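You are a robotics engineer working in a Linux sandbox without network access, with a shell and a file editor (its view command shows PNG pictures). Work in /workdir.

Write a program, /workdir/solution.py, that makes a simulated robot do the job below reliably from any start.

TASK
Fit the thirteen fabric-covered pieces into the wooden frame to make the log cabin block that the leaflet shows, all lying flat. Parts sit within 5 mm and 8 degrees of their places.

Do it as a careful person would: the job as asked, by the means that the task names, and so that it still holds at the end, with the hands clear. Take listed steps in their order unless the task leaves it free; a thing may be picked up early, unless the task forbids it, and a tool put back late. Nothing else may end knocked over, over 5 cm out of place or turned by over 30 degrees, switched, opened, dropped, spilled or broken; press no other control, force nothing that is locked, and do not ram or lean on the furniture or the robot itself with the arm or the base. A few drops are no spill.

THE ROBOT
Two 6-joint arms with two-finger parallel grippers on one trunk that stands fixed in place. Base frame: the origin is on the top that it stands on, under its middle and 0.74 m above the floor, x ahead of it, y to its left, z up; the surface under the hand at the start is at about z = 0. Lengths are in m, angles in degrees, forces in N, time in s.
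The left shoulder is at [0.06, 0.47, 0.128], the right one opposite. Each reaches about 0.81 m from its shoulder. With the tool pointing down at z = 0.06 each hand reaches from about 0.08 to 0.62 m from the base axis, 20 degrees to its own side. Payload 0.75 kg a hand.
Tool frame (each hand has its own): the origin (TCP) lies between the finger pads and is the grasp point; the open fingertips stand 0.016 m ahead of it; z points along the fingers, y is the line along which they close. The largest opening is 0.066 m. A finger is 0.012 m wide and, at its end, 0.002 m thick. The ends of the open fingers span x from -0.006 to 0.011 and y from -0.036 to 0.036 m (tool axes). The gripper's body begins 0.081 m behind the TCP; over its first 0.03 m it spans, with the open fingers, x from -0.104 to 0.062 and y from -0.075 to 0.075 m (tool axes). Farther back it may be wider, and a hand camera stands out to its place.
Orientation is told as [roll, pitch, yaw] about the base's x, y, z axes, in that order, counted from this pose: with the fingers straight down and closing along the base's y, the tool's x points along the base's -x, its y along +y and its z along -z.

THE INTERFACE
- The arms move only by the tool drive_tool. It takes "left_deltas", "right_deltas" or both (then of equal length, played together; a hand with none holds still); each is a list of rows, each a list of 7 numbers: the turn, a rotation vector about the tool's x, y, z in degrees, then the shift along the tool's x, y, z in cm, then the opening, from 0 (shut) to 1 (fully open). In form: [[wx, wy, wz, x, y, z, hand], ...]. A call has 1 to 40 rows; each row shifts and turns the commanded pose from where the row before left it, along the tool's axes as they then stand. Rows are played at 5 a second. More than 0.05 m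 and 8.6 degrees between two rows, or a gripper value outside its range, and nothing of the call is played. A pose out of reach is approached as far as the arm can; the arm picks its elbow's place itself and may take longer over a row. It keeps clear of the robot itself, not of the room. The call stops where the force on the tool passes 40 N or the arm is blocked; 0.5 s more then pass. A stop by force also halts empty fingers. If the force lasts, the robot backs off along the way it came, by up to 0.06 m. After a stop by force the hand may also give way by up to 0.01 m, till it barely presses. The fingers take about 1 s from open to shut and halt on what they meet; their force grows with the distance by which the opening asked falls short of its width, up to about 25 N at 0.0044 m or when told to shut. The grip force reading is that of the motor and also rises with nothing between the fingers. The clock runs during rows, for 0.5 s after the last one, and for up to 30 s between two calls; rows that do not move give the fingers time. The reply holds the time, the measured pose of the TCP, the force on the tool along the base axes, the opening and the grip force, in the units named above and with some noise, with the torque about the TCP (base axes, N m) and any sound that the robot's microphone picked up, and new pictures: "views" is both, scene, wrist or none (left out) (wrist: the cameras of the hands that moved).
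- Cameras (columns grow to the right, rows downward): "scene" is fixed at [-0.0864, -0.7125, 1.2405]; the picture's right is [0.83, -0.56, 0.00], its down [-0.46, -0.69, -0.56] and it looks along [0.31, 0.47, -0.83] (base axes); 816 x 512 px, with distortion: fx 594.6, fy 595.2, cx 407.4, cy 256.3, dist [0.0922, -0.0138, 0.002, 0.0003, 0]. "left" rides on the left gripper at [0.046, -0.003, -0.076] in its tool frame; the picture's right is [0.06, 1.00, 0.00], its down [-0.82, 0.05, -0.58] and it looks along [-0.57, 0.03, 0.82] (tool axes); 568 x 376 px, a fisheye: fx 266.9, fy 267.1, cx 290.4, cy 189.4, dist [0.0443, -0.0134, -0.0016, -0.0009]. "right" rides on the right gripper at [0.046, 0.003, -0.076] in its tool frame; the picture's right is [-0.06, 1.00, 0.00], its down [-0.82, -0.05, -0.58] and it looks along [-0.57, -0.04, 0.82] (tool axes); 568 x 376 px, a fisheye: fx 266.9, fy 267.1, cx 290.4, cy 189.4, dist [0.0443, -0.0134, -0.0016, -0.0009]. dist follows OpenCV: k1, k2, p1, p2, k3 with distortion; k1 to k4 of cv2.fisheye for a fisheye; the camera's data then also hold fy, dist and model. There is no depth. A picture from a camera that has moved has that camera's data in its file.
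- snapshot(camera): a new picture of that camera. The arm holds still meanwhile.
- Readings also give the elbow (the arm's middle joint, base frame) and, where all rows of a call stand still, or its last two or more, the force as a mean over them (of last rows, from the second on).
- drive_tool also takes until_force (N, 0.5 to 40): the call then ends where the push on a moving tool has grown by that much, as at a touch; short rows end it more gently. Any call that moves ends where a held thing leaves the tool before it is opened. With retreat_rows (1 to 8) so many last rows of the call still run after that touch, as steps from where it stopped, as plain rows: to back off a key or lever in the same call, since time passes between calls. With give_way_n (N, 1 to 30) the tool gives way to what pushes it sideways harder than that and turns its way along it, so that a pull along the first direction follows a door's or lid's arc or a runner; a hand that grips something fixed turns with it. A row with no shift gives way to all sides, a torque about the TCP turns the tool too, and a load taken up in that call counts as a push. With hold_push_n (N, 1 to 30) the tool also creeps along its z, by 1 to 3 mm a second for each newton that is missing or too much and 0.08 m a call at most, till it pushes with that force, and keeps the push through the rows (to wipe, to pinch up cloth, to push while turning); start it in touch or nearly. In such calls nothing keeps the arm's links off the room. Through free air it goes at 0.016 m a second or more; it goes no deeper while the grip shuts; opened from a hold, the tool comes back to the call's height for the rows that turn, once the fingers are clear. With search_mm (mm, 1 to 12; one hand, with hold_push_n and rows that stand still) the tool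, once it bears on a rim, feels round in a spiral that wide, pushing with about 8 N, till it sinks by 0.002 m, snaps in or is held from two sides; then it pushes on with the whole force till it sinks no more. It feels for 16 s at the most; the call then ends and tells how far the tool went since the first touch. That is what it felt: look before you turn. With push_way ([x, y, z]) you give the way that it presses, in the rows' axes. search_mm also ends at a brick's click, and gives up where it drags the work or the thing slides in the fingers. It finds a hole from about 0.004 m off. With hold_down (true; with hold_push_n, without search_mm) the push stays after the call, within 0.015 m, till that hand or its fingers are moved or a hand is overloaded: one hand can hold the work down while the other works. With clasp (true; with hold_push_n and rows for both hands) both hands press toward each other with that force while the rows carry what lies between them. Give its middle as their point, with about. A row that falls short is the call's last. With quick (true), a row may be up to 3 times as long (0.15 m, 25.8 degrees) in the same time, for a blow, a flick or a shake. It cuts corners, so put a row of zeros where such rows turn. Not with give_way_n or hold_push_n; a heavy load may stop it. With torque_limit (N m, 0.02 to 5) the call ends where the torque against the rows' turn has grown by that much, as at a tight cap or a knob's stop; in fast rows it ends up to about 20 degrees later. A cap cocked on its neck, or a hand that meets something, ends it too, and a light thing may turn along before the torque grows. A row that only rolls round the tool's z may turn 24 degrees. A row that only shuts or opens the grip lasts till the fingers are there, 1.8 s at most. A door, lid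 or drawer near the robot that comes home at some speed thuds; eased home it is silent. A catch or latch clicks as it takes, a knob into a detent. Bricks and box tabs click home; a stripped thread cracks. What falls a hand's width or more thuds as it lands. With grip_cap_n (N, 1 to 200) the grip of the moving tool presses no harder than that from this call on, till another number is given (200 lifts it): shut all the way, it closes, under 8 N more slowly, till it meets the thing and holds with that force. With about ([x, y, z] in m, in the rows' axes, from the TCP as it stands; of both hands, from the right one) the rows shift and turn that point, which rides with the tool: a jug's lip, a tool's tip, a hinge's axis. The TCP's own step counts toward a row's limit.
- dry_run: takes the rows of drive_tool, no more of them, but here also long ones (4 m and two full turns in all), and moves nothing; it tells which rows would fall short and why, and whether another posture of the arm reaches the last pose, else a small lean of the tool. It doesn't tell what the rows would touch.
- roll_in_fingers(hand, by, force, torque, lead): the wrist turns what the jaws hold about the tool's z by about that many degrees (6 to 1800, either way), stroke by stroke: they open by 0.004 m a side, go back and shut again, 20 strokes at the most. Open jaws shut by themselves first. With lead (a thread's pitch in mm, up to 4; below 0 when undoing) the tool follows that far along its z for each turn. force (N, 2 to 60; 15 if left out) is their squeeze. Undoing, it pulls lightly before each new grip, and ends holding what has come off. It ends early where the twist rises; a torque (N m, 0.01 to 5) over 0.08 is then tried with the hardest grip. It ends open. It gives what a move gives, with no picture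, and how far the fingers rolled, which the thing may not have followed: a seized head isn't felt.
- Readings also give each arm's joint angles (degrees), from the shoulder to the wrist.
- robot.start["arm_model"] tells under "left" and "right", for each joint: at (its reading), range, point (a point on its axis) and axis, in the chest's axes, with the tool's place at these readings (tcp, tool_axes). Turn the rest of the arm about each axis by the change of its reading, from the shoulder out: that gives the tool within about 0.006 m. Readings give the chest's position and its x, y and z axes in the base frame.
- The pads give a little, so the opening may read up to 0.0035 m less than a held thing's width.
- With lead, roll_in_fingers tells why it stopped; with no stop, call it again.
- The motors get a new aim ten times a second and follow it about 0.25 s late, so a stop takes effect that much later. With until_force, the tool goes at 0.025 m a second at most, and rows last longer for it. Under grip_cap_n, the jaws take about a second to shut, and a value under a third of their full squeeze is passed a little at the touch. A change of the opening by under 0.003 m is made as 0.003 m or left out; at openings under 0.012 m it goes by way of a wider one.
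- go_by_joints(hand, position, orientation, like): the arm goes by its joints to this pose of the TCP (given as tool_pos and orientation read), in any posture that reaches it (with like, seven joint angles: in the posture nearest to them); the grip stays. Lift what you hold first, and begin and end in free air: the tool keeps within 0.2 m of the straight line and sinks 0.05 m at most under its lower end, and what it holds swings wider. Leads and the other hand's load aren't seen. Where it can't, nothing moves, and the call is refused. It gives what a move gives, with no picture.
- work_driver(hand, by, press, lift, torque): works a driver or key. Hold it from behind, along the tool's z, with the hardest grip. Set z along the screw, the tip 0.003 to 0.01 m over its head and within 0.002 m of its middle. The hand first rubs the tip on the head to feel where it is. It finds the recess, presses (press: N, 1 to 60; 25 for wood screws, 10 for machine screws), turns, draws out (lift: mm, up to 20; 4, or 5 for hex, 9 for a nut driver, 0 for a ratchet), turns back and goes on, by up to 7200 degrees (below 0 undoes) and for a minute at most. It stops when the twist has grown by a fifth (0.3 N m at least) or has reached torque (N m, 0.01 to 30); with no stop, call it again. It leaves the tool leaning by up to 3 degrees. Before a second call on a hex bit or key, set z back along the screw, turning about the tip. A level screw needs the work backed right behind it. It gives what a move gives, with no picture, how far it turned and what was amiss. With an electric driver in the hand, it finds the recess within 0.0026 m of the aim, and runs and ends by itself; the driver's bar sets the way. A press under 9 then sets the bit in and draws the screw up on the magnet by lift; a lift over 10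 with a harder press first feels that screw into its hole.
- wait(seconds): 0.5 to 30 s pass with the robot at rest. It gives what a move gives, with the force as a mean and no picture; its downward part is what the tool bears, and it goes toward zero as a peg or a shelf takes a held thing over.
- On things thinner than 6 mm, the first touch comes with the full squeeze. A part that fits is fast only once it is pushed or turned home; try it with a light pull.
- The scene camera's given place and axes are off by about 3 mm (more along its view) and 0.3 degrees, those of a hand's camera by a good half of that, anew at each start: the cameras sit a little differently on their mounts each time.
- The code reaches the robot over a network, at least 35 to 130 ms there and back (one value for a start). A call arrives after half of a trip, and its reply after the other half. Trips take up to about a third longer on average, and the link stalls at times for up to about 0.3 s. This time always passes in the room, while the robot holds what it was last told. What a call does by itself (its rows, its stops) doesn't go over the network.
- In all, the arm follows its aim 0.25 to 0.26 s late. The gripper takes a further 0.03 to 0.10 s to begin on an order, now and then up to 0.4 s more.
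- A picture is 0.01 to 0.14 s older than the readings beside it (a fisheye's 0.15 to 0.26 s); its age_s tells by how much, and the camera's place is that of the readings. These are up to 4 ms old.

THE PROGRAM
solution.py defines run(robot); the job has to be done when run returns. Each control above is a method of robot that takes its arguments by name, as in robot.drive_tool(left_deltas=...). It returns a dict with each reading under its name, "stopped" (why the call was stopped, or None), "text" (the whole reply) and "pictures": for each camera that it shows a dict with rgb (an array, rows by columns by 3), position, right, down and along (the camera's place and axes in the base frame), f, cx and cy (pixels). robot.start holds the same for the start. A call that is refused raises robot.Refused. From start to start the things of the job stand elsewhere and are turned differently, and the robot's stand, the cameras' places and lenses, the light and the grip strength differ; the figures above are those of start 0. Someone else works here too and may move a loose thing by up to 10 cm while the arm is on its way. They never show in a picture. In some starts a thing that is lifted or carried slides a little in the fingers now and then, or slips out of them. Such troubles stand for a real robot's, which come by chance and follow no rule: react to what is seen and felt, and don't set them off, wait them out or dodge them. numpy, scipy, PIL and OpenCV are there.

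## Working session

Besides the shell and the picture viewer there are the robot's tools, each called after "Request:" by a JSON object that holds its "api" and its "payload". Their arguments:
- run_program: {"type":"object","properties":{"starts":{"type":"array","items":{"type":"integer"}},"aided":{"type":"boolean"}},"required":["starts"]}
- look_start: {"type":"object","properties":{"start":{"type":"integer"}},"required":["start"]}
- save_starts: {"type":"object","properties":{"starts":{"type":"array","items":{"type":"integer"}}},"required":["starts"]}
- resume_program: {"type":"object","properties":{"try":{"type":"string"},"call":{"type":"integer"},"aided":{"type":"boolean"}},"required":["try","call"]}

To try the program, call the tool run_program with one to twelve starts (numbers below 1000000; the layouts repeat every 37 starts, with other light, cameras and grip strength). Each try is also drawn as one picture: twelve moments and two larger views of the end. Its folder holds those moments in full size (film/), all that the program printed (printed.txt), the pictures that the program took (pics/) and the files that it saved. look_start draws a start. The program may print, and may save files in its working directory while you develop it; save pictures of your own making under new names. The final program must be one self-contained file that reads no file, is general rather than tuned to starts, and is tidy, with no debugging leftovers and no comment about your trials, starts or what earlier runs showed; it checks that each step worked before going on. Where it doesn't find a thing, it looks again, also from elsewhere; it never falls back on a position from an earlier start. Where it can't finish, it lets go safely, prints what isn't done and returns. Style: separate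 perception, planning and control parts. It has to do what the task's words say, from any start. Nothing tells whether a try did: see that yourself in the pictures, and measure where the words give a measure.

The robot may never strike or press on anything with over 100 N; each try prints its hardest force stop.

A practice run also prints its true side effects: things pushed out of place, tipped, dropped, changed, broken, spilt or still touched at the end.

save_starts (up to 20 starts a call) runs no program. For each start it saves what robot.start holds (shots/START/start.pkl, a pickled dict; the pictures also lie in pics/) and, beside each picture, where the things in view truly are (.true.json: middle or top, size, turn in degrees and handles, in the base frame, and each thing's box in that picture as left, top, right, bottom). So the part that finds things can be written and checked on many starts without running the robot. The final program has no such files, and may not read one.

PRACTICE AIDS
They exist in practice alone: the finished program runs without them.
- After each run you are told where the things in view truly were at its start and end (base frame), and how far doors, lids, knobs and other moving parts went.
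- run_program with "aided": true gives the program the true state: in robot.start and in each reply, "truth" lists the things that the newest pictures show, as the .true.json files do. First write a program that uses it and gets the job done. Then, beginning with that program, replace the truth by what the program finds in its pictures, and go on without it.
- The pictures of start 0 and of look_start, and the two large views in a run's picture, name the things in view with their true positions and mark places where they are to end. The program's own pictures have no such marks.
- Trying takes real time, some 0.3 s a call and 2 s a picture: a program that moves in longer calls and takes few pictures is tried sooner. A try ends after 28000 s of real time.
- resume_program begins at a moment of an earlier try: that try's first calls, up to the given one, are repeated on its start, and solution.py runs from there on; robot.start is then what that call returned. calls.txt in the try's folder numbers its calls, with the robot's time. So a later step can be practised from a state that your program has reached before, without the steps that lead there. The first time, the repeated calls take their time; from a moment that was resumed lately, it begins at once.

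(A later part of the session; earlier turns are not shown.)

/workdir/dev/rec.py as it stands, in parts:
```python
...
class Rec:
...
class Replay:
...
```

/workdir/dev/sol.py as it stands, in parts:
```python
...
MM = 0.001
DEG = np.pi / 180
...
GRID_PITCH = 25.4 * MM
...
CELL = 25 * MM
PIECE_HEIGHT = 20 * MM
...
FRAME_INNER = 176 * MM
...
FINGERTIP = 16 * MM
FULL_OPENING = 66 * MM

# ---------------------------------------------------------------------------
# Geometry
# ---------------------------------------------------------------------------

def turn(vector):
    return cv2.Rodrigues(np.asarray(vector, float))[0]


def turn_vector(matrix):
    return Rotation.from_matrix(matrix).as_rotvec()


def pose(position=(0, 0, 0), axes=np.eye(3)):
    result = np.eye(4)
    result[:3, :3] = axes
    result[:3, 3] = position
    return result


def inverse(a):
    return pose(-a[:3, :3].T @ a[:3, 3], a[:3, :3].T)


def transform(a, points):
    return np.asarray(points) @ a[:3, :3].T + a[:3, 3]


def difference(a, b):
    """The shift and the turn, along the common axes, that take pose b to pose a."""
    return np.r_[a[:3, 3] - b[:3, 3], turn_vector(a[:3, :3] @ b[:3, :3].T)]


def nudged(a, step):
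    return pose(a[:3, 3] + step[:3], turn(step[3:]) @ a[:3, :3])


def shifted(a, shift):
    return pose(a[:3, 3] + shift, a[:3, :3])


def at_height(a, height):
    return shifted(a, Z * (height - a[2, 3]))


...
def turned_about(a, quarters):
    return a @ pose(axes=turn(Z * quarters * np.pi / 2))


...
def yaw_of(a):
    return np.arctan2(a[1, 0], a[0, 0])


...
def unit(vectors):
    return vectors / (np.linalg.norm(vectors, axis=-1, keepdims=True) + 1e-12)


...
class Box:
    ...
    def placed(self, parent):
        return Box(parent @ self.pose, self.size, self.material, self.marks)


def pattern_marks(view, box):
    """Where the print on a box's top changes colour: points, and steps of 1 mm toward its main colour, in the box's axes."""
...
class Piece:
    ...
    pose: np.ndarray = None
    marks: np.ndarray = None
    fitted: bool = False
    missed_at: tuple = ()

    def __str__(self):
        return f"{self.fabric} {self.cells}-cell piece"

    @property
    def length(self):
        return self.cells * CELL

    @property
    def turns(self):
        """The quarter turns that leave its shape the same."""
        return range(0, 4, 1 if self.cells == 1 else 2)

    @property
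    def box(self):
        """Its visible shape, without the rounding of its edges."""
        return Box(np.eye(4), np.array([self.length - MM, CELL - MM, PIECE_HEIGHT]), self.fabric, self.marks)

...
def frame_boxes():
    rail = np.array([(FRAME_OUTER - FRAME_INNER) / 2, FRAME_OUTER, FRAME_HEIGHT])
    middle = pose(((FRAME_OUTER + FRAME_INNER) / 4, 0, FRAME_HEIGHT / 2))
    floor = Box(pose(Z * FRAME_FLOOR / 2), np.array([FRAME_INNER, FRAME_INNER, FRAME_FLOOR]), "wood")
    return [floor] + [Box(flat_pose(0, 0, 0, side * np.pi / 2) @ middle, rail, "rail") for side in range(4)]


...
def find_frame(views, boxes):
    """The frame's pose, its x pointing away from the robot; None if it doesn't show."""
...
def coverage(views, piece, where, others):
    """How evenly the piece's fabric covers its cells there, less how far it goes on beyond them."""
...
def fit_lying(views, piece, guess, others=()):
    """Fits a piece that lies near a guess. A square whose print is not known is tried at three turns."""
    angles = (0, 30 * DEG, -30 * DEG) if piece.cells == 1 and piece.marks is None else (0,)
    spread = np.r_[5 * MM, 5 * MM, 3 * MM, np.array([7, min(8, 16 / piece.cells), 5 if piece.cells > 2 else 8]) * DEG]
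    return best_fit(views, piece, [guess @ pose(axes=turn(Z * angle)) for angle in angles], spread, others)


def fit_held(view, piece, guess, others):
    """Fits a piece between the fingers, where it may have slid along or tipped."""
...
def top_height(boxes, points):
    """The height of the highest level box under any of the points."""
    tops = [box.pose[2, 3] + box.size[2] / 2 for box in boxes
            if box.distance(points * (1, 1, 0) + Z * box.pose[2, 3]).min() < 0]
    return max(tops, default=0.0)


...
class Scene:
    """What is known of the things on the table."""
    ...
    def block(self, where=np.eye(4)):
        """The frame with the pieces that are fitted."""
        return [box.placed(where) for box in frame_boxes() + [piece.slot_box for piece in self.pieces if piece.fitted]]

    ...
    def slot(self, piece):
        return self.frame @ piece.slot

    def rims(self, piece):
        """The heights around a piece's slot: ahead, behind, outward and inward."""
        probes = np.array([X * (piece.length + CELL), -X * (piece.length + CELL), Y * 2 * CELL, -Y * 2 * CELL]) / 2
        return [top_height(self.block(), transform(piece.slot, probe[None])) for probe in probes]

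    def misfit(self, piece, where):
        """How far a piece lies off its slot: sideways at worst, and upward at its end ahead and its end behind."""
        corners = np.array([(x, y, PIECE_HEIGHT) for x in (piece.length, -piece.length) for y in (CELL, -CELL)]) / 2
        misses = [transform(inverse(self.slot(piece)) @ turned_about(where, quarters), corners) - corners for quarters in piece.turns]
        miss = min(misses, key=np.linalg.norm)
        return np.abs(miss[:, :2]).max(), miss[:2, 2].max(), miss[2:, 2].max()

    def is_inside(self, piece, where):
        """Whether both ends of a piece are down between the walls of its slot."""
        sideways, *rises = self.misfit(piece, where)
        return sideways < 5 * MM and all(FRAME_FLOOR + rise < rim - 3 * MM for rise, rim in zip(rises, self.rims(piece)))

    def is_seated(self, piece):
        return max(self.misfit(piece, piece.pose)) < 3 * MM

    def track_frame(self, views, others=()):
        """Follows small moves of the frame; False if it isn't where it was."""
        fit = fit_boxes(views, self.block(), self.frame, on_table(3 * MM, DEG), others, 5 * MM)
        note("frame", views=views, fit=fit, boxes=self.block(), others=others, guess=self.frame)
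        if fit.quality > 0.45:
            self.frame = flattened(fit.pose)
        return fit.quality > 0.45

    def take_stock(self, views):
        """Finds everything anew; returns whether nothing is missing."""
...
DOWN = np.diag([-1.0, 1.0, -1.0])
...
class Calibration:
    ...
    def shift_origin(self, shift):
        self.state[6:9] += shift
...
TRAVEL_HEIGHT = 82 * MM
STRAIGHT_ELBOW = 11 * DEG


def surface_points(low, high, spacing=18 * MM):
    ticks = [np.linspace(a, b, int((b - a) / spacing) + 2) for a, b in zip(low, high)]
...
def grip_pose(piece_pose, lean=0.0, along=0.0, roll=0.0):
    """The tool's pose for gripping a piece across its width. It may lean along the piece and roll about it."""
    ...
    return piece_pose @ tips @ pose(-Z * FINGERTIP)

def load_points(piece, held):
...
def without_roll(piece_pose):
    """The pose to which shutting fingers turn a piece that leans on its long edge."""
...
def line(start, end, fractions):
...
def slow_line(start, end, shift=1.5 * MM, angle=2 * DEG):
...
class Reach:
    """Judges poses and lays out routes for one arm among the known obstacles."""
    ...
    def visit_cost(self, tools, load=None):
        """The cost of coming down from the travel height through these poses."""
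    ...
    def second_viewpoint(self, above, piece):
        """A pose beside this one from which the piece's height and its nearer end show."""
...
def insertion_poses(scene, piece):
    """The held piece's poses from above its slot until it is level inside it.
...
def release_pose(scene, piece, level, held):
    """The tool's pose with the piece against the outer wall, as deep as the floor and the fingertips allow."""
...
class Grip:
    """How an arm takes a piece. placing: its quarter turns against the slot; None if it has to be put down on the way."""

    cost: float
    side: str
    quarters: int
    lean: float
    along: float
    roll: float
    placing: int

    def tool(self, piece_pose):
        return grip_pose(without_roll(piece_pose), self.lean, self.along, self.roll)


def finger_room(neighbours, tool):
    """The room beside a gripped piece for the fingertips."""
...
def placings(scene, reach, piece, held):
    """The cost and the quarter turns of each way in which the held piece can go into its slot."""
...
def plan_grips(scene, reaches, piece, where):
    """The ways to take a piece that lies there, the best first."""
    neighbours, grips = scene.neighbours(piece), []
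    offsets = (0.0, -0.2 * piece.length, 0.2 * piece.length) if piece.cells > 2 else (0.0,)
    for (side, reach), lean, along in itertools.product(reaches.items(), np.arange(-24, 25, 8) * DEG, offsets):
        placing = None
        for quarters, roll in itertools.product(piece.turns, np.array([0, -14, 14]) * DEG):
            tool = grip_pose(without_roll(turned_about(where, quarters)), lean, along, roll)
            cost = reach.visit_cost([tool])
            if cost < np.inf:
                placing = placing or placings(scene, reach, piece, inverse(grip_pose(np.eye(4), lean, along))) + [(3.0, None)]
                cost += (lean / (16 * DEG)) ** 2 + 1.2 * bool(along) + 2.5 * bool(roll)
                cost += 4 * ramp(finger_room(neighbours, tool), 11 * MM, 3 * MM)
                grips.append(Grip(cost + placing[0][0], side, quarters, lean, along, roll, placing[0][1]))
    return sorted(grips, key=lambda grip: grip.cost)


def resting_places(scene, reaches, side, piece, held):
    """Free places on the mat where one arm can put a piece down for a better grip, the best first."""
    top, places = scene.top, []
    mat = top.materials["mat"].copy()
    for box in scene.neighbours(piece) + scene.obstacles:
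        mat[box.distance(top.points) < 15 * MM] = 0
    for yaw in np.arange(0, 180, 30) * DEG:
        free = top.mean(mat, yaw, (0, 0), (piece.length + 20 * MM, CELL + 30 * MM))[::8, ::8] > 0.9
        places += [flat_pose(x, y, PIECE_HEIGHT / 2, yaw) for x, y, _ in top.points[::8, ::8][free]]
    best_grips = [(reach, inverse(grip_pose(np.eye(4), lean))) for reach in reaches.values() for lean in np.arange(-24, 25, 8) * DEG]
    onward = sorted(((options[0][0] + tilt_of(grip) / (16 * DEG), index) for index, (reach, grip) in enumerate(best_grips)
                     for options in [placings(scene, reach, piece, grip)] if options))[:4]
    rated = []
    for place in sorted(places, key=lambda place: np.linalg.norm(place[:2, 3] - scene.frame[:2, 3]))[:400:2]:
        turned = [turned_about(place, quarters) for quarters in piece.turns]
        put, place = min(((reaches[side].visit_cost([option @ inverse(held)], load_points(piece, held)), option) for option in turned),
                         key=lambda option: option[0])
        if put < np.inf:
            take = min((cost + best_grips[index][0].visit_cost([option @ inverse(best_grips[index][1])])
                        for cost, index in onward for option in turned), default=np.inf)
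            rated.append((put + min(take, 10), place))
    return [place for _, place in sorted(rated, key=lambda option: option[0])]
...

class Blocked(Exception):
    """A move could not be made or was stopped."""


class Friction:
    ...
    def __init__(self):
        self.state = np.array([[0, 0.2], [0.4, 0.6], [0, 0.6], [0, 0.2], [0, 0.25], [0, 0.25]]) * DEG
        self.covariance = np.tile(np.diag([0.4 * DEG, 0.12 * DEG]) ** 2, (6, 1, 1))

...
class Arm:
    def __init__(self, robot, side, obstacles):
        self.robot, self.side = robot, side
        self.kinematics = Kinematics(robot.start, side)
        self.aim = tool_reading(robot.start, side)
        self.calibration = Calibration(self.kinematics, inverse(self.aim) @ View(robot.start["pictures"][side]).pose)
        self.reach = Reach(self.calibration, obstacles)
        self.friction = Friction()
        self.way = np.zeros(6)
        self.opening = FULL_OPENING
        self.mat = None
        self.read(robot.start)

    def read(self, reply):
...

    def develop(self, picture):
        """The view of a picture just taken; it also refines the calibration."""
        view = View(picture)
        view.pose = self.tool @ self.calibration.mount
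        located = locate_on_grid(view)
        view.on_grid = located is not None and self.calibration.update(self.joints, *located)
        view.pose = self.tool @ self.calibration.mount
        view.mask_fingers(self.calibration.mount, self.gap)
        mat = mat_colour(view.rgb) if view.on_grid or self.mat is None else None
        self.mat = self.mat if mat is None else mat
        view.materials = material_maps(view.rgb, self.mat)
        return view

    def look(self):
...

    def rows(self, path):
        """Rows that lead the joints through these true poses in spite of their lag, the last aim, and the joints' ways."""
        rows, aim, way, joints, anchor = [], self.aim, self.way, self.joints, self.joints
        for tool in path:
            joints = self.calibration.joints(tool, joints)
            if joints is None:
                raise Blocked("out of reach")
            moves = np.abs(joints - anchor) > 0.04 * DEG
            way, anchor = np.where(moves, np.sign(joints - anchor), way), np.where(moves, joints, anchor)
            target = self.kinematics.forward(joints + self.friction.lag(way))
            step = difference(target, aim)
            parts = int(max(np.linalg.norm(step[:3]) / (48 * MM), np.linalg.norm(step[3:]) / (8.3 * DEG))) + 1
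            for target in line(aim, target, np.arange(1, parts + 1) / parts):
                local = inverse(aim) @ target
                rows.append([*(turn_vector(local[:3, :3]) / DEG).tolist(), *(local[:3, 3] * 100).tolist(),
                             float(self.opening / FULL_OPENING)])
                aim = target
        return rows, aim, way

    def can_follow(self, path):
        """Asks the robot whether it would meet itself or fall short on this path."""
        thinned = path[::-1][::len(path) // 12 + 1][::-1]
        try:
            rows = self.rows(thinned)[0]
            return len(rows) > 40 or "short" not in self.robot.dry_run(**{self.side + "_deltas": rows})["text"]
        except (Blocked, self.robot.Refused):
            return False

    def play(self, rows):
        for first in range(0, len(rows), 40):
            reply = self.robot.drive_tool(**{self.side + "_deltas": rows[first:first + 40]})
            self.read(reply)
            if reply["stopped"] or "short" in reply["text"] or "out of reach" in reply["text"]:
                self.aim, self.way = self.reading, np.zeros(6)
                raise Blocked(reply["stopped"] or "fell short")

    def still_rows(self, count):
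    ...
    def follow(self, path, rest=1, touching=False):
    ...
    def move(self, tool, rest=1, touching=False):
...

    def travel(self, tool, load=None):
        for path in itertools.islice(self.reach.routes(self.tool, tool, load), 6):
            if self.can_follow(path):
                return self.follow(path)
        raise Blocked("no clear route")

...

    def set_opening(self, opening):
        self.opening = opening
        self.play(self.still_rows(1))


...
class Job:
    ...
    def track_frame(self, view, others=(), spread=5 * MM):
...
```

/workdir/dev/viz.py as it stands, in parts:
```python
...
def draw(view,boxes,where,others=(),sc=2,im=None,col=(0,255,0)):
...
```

```bash
cd /workdir; python3 - <<'E'
p='/workdir/src/f_plan.py';s=open(p).read()
s=s.replace('''    """How an arm takes a piece. placing: its quarter turns against the slot; None if it has to be put down on the way."""''','''    """How an arm takes a piece."""''').replace("    placing: int\n","")
s=s.replace("side, quarters, lean, along, roll, placing[0][1]))","side, quarters, lean, along, roll))")
s=s.replace("+ [(3.0, None)]\n","+ [(HANDOVER_COST, None)]\n").replace("cost + placing[0][0], side","cost + min(placing[0][0], HANDOVER_COST), side")
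s=s.replace("STRAIGHT_ELBOW = 11 * DEG\n","STRAIGHT_ELBOW = 11 * DEG\nHANDOVER_COST = 3.0\nLEANS = np.arange(-24, 25, 8) * DEG\n").replace("np.arange(-24, 25, 8) * DEG, offsets","LEANS, offsets").replace("for lean in np.arange(-24, 25, 8) * DEG]","for lean in LEANS]")
s+='''

def pressing_poses(scene, reaches, piece):
    """The arms and poses for pressing a piece's higher end home with shut fingers, the best first."""
    slot, (_, ahead, behind) = scene.slot(piece), scene.misfit(piece, piece.pose)
    spot = slot @ pose(X * (piece.length - CELL) / 2 * np.clip((ahead - behind) / (3 * MM), -1, 1))
    options = [(side, grip_pose(turned_about(spot, quarters), lean), lean) for side in reaches for quarters in range(4) for lean in LEANS]
    options = [(reaches[side].visit_cost([tool]) + abs(lean) / (8 * DEG), side, tool) for side, tool, lean in options]
    return [(side, tool) for cost, side, tool in sorted(options, key=lambda option: option[0]) if cost < np.inf]


# For two rounds of looking: the left tool's x, y and z, and its pitch and yaw in degrees. The right arm mirrors them.
VIEWPOINTS = (((0.33, 0.13, 0.22, 0, 0), (0.21, 0.10, 0.24, 0, 0), (0.15, 0.21, 0.24, 26, 0),
               (0.22, 0.32, 0.24, 0, 0), (0.43, 0.31, 0.24, 0, 0), (0.31, 0.48, 0.24, 0, 0)),
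              ((0.39, 0.09, 0.19, 0, 0), (0.27, 0.08, 0.19, 0, 0), (0.16, 0.12, 0.2, 10, 0), (0.13, 0.24, 0.2, 15, -30),
               (0.27, 0.27, 0.19, 0, 0), (0.46, 0.35, 0.19, 0, 0), (0.42, 0.52, 0.19, 0, 0), (0.28, 0.55, 0.2, 15, 0)))
PARKING = VIEWPOINTS[0][-1]


def viewpoint(sign, x, y, z, pitch, yaw):
    return pose((x, sign * y, z), turn(Z * sign * yaw * DEG) @ turn(Y * pitch * DEG) @ DOWN)
'''
open(p,'w').write(s)

p='/workdir/src/g_arm.py';s=open(p).read()
s=s.replace('''class Blocked(Exception):
    """A move could not be made or was stopped."""''','''class Trouble(Exception):
    """A step could not be made or did not work."""''').replace("Blocked","Trouble")
s=s.replace("[0.4, 0.6], [0, 0.6]","[0.4, 0.7], [0, 0.55]")
s=s.replace("def __init__(self, robot, side, obstacles):","def __init__(self, robot, side, scene):").replace("Reach(self.calibration, obstacles)","Reach(self.calibration, scene)")
s=s.replace("        self.mat = None\n","        self.mat = self.held = None\n")
s=s.replace('''    def develop(self''','''    @property
    def grips(self):
        return self.opening == 0 and self.gap > 15 * MM

    def develop(self''')
s=s.replace("def rows(self, path):","def rows(self, path, longest=1):").replace("np.linalg.norm(step[3:]) / (8.3 * DEG))) + 1","np.linalg.norm(step[3:]) / (8.3 * DEG)) / longest) + 1")
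a=s.index('    def can_follow');b=s.index('    def play')
s=s[:a]+'''    def can_follow(self, path):
        """Asks the robot whether it would meet itself or fall short on this path."""
        try:
            rows = self.rows(path[::-1][::len(path) // 20 + 1][::-1], longest=10)[0]
            return "short" not in self.robot.dry_run(**{self.side + "_deltas": rows})["text"]
        except (Trouble, self.robot.Refused):
            return False

'''+s[b:]
a=s.index('    def travel');b=s.index('    def set_opening')
s=s[:a]+'''    def rise(self):
        if self.tool[2, 3] < TRAVEL_HEIGHT - 8 * MM:
            self.move(at_height(self.tool, TRAVEL_HEIGHT))

    def route(self, tool, load=None, onward=()):
        """A clear route to the pose, from which the poses onward can be reached too; None if there is none."""
        self.rise()
        routes = itertools.islice(self.reach.routes(self.tool, tool, load), 4)
        return next((path for path in routes if self.can_follow(path[::2] + [tool] + [end for end in onward for _ in range(3)])), None)

    def travel(self, tool, load=None, onward=()):
        """Goes there if it can; returns whether it did."""
        path = self.route(tool, load, onward)
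        if path is not None:
            self.follow(path)
        return path is not None

    def settle(self, tool, shift=MM, angle=0.5 * DEG, tries=3):
        """Corrects the pose in free air until it is that near."""
        for _ in range(tries):
            miss = difference(tool, self.tool)
            if np.linalg.norm(miss[:3] * (1, 1, 0.7)) < shift and np.linalg.norm(miss[3:] * (0.7, 0.7, 1)) < angle:
                return
            self.follow(line(self.tool, tool, (0.3, 0.6, 0.85, 1)), rest=0)

    def slide(self, start, end, deepest=3 * MM):
        """Moves slowly while touching, then aims up to so much lower or higher until the height is right."""
        self.follow(slow_line(start, end), rest=0, touching=True)
        trim = 0.0
        for _ in range(4):
            miss = end[2, 3] - self.tool[2, 3]
            if abs(miss) < 1.2 * MM or abs(trim) >= deepest:
                return
            trim = np.clip(trim + 0.6 * miss, -deepest, deepest)
            self.follow([shifted(end, Z * trim)], rest=0, touching=True)

'''+s[b:]
open(p,'w').write(s)

open('/workdir/src/h_job.py','w').write('''# ---------------------------------------------------------------------------
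# Control: the job
# ---------------------------------------------------------------------------

def note(*args, **kw):
    pass


class Job:
    def __init__(self, robot):
        self.scene = Scene()
        self.arms = {side: Arm(robot, side, self.scene) for side in ("left", "right")}
        self.reaches = {side: arm.reach for side, arm in self.arms.items()}
        self.arms_agree = False
        for side, arm in self.arms.items():
            arm.develop(robot.start["pictures"][side])

    def park(self, arm):
        goal = viewpoint(arm.kinematics.sign, *PARKING)
        if np.linalg.norm(goal[:3, 3] - arm.tool[:3, 3]) > 0.05 and not arm.travel(goal):
            raise Trouble("no clear way to park an arm")

    def use(self, side):
        """The arm on that side, with the other one out of its way."""
        self.park(self.arms["right" if side == "left" else "left"])
        return self.arms[side]

    def match_origins(self, views):
        """Makes both arms count the grid's cells from the same one, by the frame that both see."""
        left, right = (find_frame(views[side], frame_boxes()) for side in ("left", "right"))
        self.arms_agree = left is not None and right is not None
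        if self.arms_agree:
            shift = np.round((left - right)[:3, 3] / GRID_PITCH) * GRID_PITCH
            self.arms["right"].calibration.shift_origin(shift)
            for view in views["right"]:
                view.pose = shifted(view.pose, shift)

    def survey(self):
        """Looks over the table, and again from elsewhere if something is missing."""
        views = {side: [] for side in self.arms}
        for viewpoints in VIEWPOINTS:
            for side in self.arms:
                arm = self.use(side)
                arm.opening = FULL_OPENING
                views[side] += [arm.look() for spot in viewpoints if arm.travel(viewpoint(arm.kinematics.sign, *spot))]
            if not self.arms_agree:
                self.match_origins(views)
            if self.arms_agree and self.scene.take_stock(views["left"] + views["right"]):
                break
        note("survey", scene=self.scene)

    def examine(self, piece, views):
        """Measures a piece where it should lie, and forgets that place if it isn't there."""
        scene, guess = self.scene, piece.pose
        if np.linalg.norm(guess[:2, 3] - scene.frame[:2, 3]) < FRAME_INNER * 0.7:
            scene.track_frame(views, [piece.box.placed(guess)])
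        neighbours = scene.neighbours(piece)
        fit = fit_lying(views, piece, guess, neighbours)
        cover = coverage(views, piece, fit.pose, neighbours)
        note("piece", views=views, fit=fit, boxes=[piece.box], guess=guess, others=neighbours, cover=cover)
        if fit.quality < 0.45 or fit.quality + cover < 0.9 or fit.pose[2, 3] < PIECE_HEIGHT / 2 - 4 * MM:
            piece.pose, piece.missed_at = None, (*piece.missed_at, guess[:3, 3])
            raise Trouble("it is not where it was expected")
        piece.pose = fit.pose

    def approach(self, piece):
        """Brings the best arm above the piece, measures the piece from two sides and notes its print."""
        for grip in plan_grips(self.scene, self.reaches, piece, piece.pose)[:12]:
            arm, tool = self.use(grip.side), grip.tool(turned_about(piece.pose, grip.quarters))
            above = at_height(tool, max(TRAVEL_HEIGHT, tool[2, 3] + 35 * MM))
            arm.opening = FULL_OPENING
            if arm.travel(arm.reach.second_viewpoint(above, piece), onward=[above, tool]):
                note("plan", piece=str(piece), grip=grip)
                views = [arm.look()]
                arm.move(above)
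                views.append(arm.look())
                expected = piece.pose = turned_about(piece.pose, grip.quarters)
                piece.marks = None
                self.examine(piece, views)
                piece.pose = min((turned_about(piece.pose, quarters) for quarters in piece.turns),
                                 key=lambda option: np.linalg.norm(difference(option, expected)))
                piece.marks = pattern_marks(views[1], piece.box.placed(piece.pose))
                return arm, grip
        piece.pose = None
        raise Trouble("no arm reaches it")

    def look_at_hand(self, arm, piece, over_frame=False):
        """Measures how the piece sits in the fingers, and where the frame is."""
        view, scene = arm.look(), self.scene
        tracked = not over_frame or scene.track_frame([view], [piece.box.placed(arm.tool @ arm.held)])
        fit = fit_held(view, piece, arm.tool @ arm.held, scene.neighbours(piece))
        note("held", views=[view], fit=fit, boxes=[piece.box], guess=arm.tool @ arm.held, tool=arm.tool, others=scene.neighbours(piece))
        if not arm.grips or fit.quality < 0.45:
            raise Trouble("it does not sit in the fingers as it should")
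        arm.held = inverse(arm.tool) @ fit.pose
        return tracked

    def pick(self, arm, piece, grip):
        tool, neighbours = grip.tool(piece.pose), self.scene.neighbours(piece)
        tips = transform(tool, list(itertools.product((-6 * MM, 6 * MM), (-16 * MM, 16 * MM), (FINGERTIP,))))
        tool = shifted(tool, Z * np.clip(top_height(self.scene.block(self.scene.frame), tips) + MM - tips[:, 2].min(), 0, 4 * MM))
        arm.opening = CELL + np.clip(2 * (finger_room(neighbours, tool) - 3 * MM), 6 * MM, 11 * MM)
        arm.move(shifted(tool, Z * 14 * MM), rest=0)
        arm.settle(shifted(tool, Z * 14 * MM), 1.5 * MM, DEG)
        arm.move(tool, rest=0)
        arm.settle(tool, 1.5 * MM, DEG, 2)
        arm.set_opening(0)
        note("shut", gap=arm.gap, miss=difference(arm.tool, tool))
        if not CELL - 4 * MM < arm.gap < CELL + MM:
            raise Trouble("the fingers did not shut on its sides")
        held = inverse(arm.tool) @ piece.pose
        along = unit(held[:3, 0] * (1, 0, 1))
        arm.held = pose(held[:3, 3] * (1, 0, 1), np.column_stack([along, Y, np.cross(along, Y)]))
        arm.move(at_height(tool, max(TRAVEL_HEIGHT, tool[2, 3] + 35 * MM)))
        self.look_at_hand(arm, piece)

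    def let_go(self, arm, piece):
        if arm.held is not None:
            piece.pose, arm.held = arm.tool @ arm.held, None
        arm.set_opening(CELL + 6 * MM)
        arm.rise()

    def put_down(self, arm, piece, places):
        """Puts the held piece at the first of these places that the arm reaches."""
        for place in places:
            tool = place @ inverse(arm.held)
            if arm.travel(at_height(tool, TRAVEL_HEIGHT), load_points(piece, arm.held), [tool]):
                arm.move(shifted(tool, Z * 4 * MM), rest=0)
                arm.slide(shifted(tool, Z * 4 * MM), tool)
                note("put down", miss=difference(arm.tool, tool))
                return self.let_go(arm, piece)
        raise Trouble("there is no place to put it down")

    def try_insertion(self, arm, piece, quarters):
        """Works the held piece into its slot; backs out again and returns False if it doesn't go in."""
        scene = self.scene

        def tools():
            return [turned_about(step, quarters) @ inverse(arm.held) for step in insertion_poses(scene, piece)]

        arm.move(tools()[0])
        self.look_at_hand(arm, piece, over_frame=True)
        above, dipped, pushed, level = tools()
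        arm.settle(above)
        note("step", k="above", end=above, arm=arm, piece=piece)
        arm.follow(slow_line(above, dipped), rest=0)
        arm.settle(dipped, 1.5 * MM, DEG, 2)
        note("step", k="dipped", end=dipped, arm=arm, piece=piece)
        if arm.tool[2, 3] < dipped[2, 3] + 2.5 * MM:
            home = release_pose(scene, piece, level @ arm.held, arm.held)
            for k, start, end, deepest in (("pushed", dipped, pushed, 2 * MM), ("level", pushed, level, 3 * MM), ("home", level, home, 6 * MM)):
                arm.slide(start, end, deepest)
                note("step", k=k, end=end, arm=arm, piece=piece)
            arm.play(arm.still_rows(1))
            self.look_at_hand(arm, piece, over_frame=True)
            note("inside", misfit=np.round(np.array(scene.misfit(piece, arm.tool @ arm.held)) / MM, 1), rims=scene.rims(piece))
            if scene.is_inside(piece, arm.tool @ arm.held):
                return True
        arm.follow(slow_line(arm.tool, at_height(arm.tool, above[2, 3] + 3 * MM), 2.5 * MM), touching=True)
        self.look_at_hand(arm, piece, over_frame=True)
        return False

    def insert(self, arm, piece):
        """Puts the held piece into its slot, or down where a better grip can be had."""
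        scene = self.scene
        depth = PIECE_HEIGHT / 2 - transform(inverse(arm.held), Z * FINGERTIP)[2]
        for _, quarters in placings(scene, arm.reach, piece, arm.held) if 3 * MM < depth < 12 * MM else ():
            steps = [turned_about(step, quarters) @ inverse(arm.held) for step in insertion_poses(scene, piece)]
            if arm.travel(at_height(steps[0], TRAVEL_HEIGHT + 10 * MM), load_points(piece, arm.held), steps[1::2]):
                if not self.look_at_hand(arm, piece, over_frame=True):
                    self.put_down(arm, piece, [without_roll(piece.pose)])
                    piece.pose = None
                    raise Trouble("the frame is not where it was")
                if any(self.try_insertion(arm, piece, quarters) for _ in range(3)):
                    self.let_go(arm, piece)
                    piece.pose = turned_about(scene.slot(piece), quarters)
                    return self.inspect(arm, piece)
                break
        self.put_down(arm, piece, resting_places(scene, self.reaches, arm.side, piece, arm.held)[:15])

    def inspect(self, arm, piece):
        arm.set_opening(FULL_OPENING)
        views = [arm.look()]
        if arm.travel(arm.reach.second_viewpoint(arm.tool, piece)):
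            views.append(arm.look())
        self.examine(piece, views)

    def press_home(self, piece):
        for side, tool in pressing_poses(self.scene, self.reaches, piece)[:8]:
            arm = self.use(side)
            if arm.travel(at_height(tool, TRAVEL_HEIGHT), onward=[tool]):
                arm.set_opening(0)
                above = shifted(tool, Z * 24 * MM)
                arm.move(above)
                arm.settle(above, 1.5 * MM, DEG)
                arm.follow(slow_line(above, tool), touching=True)
                note("pressed", miss=difference(arm.tool, tool))
                arm.move(at_height(tool, TRAVEL_HEIGHT))
                piece.pose = min((turned_about(self.scene.slot(piece), quarters) for quarters in piece.turns),
                                 key=lambda option: np.linalg.norm(difference(option, piece.pose)))
                return self.inspect(arm, piece)

    def attempt(self, piece):
        scene = self.scene
        if piece.pose is None:
            self.survey()
        if piece.pose is None:
            raise Trouble("it was not found")
        arm, grip = self.approach(piece)
        if not scene.is_seated(piece):
            self.pick(arm, piece, grip)
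            self.insert(arm, piece)
        if scene.is_inside(piece, piece.pose) and not scene.is_seated(piece):
            self.press_home(piece)
        note("result", piece=str(piece), misfit=np.round(np.array(scene.misfit(piece, piece.pose)) / MM, 1))
        piece.fitted = scene.is_seated(piece)

    def free_hands(self, piece):
        """Puts down what is held, opens the hands and lifts them."""
        for arm in self.arms.values():
            if arm.grips and arm.held is not None:
                arm.rise()
                try:
                    self.put_down(arm, piece, resting_places(self.scene, self.reaches, arm.side, piece, arm.held)[:15])
                except Trouble:
                    pass
            if arm.held is not None and not arm.grips:
                piece.pose = arm.held = None
            if arm.opening == 0:
                self.let_go(arm, piece)
            arm.rise()

    def fit(self, piece):
        """Fits one piece, recovering from what goes wrong; returns whether it is in."""
        for _ in range(8):
            try:
                self.free_hands(piece)
                self.attempt(piece)
            except Trouble as trouble:
                print(f"Trying again with the {piece}: {trouble}.")
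                note("trouble", piece=str(piece), why=str(trouble))
            if piece.fitted:
                return True
        return False


def run(robot):
    job = Job(robot)
    for piece in job.scene.pieces:
        if not job.fit(piece):
            break
    try:
        job.free_hands(piece)
        for arm in job.arms.values():
            job.park(arm)
    except Trouble as trouble:
        print(f"The hands could not be parked: {trouble}.")
    if job.scene.loose:
        print("Not fitted:", ", ".join(map(str, job.scene.loose)))
''')
E
python3 dev/build.py; cat > dev/wrap.py <<'E'
"""Practice wrapper: runs sol.run with logging."""
import traceback,time,types,os
import rec
from viz import *
import sol
def fmt(d): return '[%4.1f %4.1f %4.1f|%5.2f %5.2f %5.2f]'%(*d[:3]/MM,*d[3:]/DEG)
def hook(robot,out='.',pictures=True,stream=None):
    log=stream or open(out+'/notes.txt','w')
    def note(tag,**k):
        s='%d t%.0f %s'%(robot.n,robot.last['clock'],tag)
        if tag=='candidate': s+=' %s %s h%.2f q%.2f c%.2f'%(k['piece'],np.round(k['fit'].pose[:3,3]*1000),k['height'],k['fit'].quality,k['cover'])
        elif tag=='survey': s+=' missing %s'%[str(p) for p in k['scene'].loose if p.pose is None]
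        elif tag.startswith('find'): s+=' q%.2f %s %.1f'%(k['fit'].quality,np.round(k['fit'].pose[:2,3]*1000),yaw_of(k['fit'].pose)/DEG)
        elif tag=='plan': g=k['grip'];s+=' %s %s cost %.1f lean %.0f along %.0f roll %.0f'%(k['piece'],g.side,g.cost,g.lean/DEG,g.along/MM,g.roll/DEG)
        elif 'fit' in k:
            f=k['fit'];A=np.kron(np.eye(2),k['guess'][:3,:3]);s+=' q%.2f n%d g%s '%(f.quality,f.support,''.join('%d'%v.on_grid for v in k['views']))+fmt(A.T@difference(f.pose,k['guess']))
            if 'cover' in k: s+=' c%.2f'%k['cover']
            if 'tool' in k: h=inverse(k['tool'])@f.pose;s+=' hand '+fmt(np.r_[h[:3,3],turn_vector(h[:3,:3]@DOWN)])
            if pictures: cv2.imwrite(out+'/n%03d_%s.jpg'%(robot.n,tag),np.hstack([draw(v,k['boxes'],f.pose,k.get('others',())) for v in k['views']]))
        elif tag=='step':
            arm=k['arm'];ax=arm.reach.scene.slot(k['piece'])[:3,:3];A=np.kron(np.eye(2),ax)
            s+=' %s %s F%s'%(k['k'],fmt(A.T@difference(arm.tool@arm.held,k['end']@arm.held)),np.round(ax.T@robot.last[arm.side+'_force']))
        else: s+=' '+' '.join(fmt(v) if n=='miss' else '%s=%s'%(n,v) for n,v in k.items())
        print(s,file=log,flush=True)
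    sol.note=note
def run(robot):
    robot=rec.Rec(robot);hook(robot)
    sol.print=lambda *a:print(*a,file=open('said.txt','a'))
    try: sol.run(robot)
    except Exception: traceback.print_exc(file=open('said.txt','a'));raise
E
cat > solution.py <<'E'
import sys
sys.path.insert(0,'/workdir/dev')
import wrap
def run(robot): wrap.run(robot)
E
cat > dev/replay.py <<'E'
import sys,rec,wrap,sol,os
os.makedirs('/workdir/v/replay',exist_ok=True)
r=rec.Replay(sys.argv[1]);wrap.hook(r,'/workdir/v/replay',len(sys.argv)>2,sys.stdout)
try: sol.run(r)
except rec.End as e: print(e)
E
python3 -m pyflakes dev/sol.py 2>&1 | head
```

```text
python3.13: No module named pyflakes
```

Request:
{"api": "run_program", "payload": {"starts": [0,7], "aided": true}}

```text
start 0: the program ran to its end; ended at 1032 s after 749 calls; force stops 0; side effects: none; picture: runs/011_start0/film.png
truly, at the start (base frame, m): block frame middle [0.35, -0.04, 0.01], turned -90.0 degrees; fabric square middle [0.393, 0.299, 0.016], turned 6.0 degrees; fabric square middle [0.031, -0.108, 0.01], turned -37.0 degrees; short fabric log middle [0.512, 0.351, 0.01], turned 5.0 degrees; short fabric log middle [0.312, -0.407, 0.016], turned -90.0 degrees; short fabric log middle [0.344, 0.365, 0.015], turned -83.0 degrees; short fabric log middle [0.361, -0.221, 0.016], turned -88.0 degrees; long fabric log middle [0.252, -0.478, 0.014], turned -94.0 degrees; long fabric log middle [0.213, -0.284, 0.014], turned -120.0 degrees; long fabric log middle [0.437, -0.318, 0.016], turned -15.0 degrees; long fabric log middle [0.197, 0.144, 0.01], turned -51.0 degrees; long fabric log middle [0.312, -0.273, 0.016], turned -90.0 degrees; long fabric log middle [0.505, 0.292, 0.013], turned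 -169.0 degrees; long fabric log middle [0.352, 0.169, 0.016], turned -45.0 degrees; small design board middle [0.358, 0.23, 0.003], turned -85.0 degrees; large design board middle [0.34, -0.315, 0.003], turned -90.0 degrees
truly, at the end (base frame, m): block frame middle [0.351, -0.042, 0.01], turned -91.0 degrees; fabric square middle [0.393, 0.299, 0.016], turned 6.0 degrees; fabric square middle [0.031, -0.108, 0.01], turned -37.0 degrees; short fabric log middle [0.326, -0.053, 0.02], turned -91.0 degrees; short fabric log middle [0.338, -0.016, 0.02], turned 179.0 degrees; short fabric log middle [0.377, -0.042, 0.02], turned 89.0 degrees; short fabric log middle [0.349, -0.093, 0.02], turned -1.0 degrees; long fabric log middle [0.3, -0.053, 0.02], turned -91.0 degrees; long fabric log middle [0.34, 0.009, 0.02], turned 179.0 degrees; long fabric log middle [0.402, -0.043, 0.02], turned 89.0 degrees; long fabric log middle [0.349, -0.118, 0.02], turned 179.0 degrees; long fabric log middle [0.275, -0.053, 0.02], turned -91.0 degrees; long fabric log middle [0.341, 0.034, 0.02], turned 179.0 degrees; long fabric log middle [0.426, -0.044, 0.02], turned -91.0 degrees; large design board middle [0.34, -0.315, 0.003], turned -90.0 degrees; small design board middle [0.358, 0.23, 0.003], turned -85.0 degrees

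start 7: the program ran to its end; ended at 817 s after 567 calls; force stops 0; side effects: none; picture: runs/011_start7/film.png
truly, at the start (base frame, m): block frame middle [0.33, 0.06, 0.01], turned -90.0 degrees; fabric square middle [0.153, 0.105, 0.01], turned -162.0 degrees; fabric square middle [0.485, -0.096, 0.014], turned -122.0 degrees; short fabric log middle [0.477, 0.295, 0.01], turned 62.0 degrees; short fabric log middle [0.336, -0.315, 0.016], turned -89.0 degrees; short fabric log middle [0.23, 0.253, 0.013], turned 115.0 degrees; short fabric log middle [0.391, -0.142, 0.016], turned -89.0 degrees; long fabric log middle [0.148, -0.163, 0.01], turned 121.0 degrees; long fabric log middle [0.14, -0.315, 0.01], turned -93.0 degrees; long fabric log middle [0.485, -0.216, 0.015], turned -23.0 degrees; long fabric log middle [0.349, 0.453, 0.016], turned -8.0 degrees; long fabric log middle [0.335, -0.18, 0.016], turned -89.0 degrees; long fabric log middle [0.394, 0.263, 0.016], turned -93.0 degrees; long fabric log middle [0.212, 0.351, 0.014], turned -175.0 degrees; small design board middle [0.34, 0.335, 0.003], turned -90.0 degrees; large design board middle [0.363, -0.222, 0.003], turned -89.0 degrees
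truly, at the end (base frame, m): block frame middle [0.332, 0.06, 0.01], turned -90.0 degrees; fabric square middle [0.333, 0.061, 0.02], turned -177.0 degrees; fabric square middle [0.333, 0.035, 0.02], turned -91.0 degrees; short fabric log middle [0.306, 0.048, 0.02], turned -90.0 degrees; short fabric log middle [0.32, 0.086, 0.02], turned 180.0 degrees; short fabric log middle [0.359, 0.059, 0.02], turned 90.0 degrees; short fabric log middle [0.333, 0.009, 0.02], turned 0.0 degrees; long fabric log middle [0.282, 0.048, 0.02], turned 90.0 degrees; long fabric log middle [0.321, 0.111, 0.02], turned 0.0 degrees; long fabric log middle [0.383, 0.06, 0.02], turned 90.0 degrees; long fabric log middle [0.333, -0.015, 0.02], turned 180.0 degrees; long fabric log middle [0.257, 0.048, 0.02], turned -90.0 degrees; long fabric log middle [0.32, 0.135, 0.02], turned 180.0 degrees; long fabric log middle [0.408, 0.059, 0.02], turned -90.0 degrees; small design board middle [0.34, 0.335, 0.003], turned -90.0 degrees; yellow t-shirt middle [0.521, -0.522, -0.001], its own corners (two of the hem, then the upper outer ends) [[0.289, -0.359, 0.002], [0.289, -0.692, 0.002], [0.633, -0.704, -0.087], [0.636, -0.273, 0.003]], the middle of its top edge [0.724, -0.525, 0.002], 100% lying open
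```

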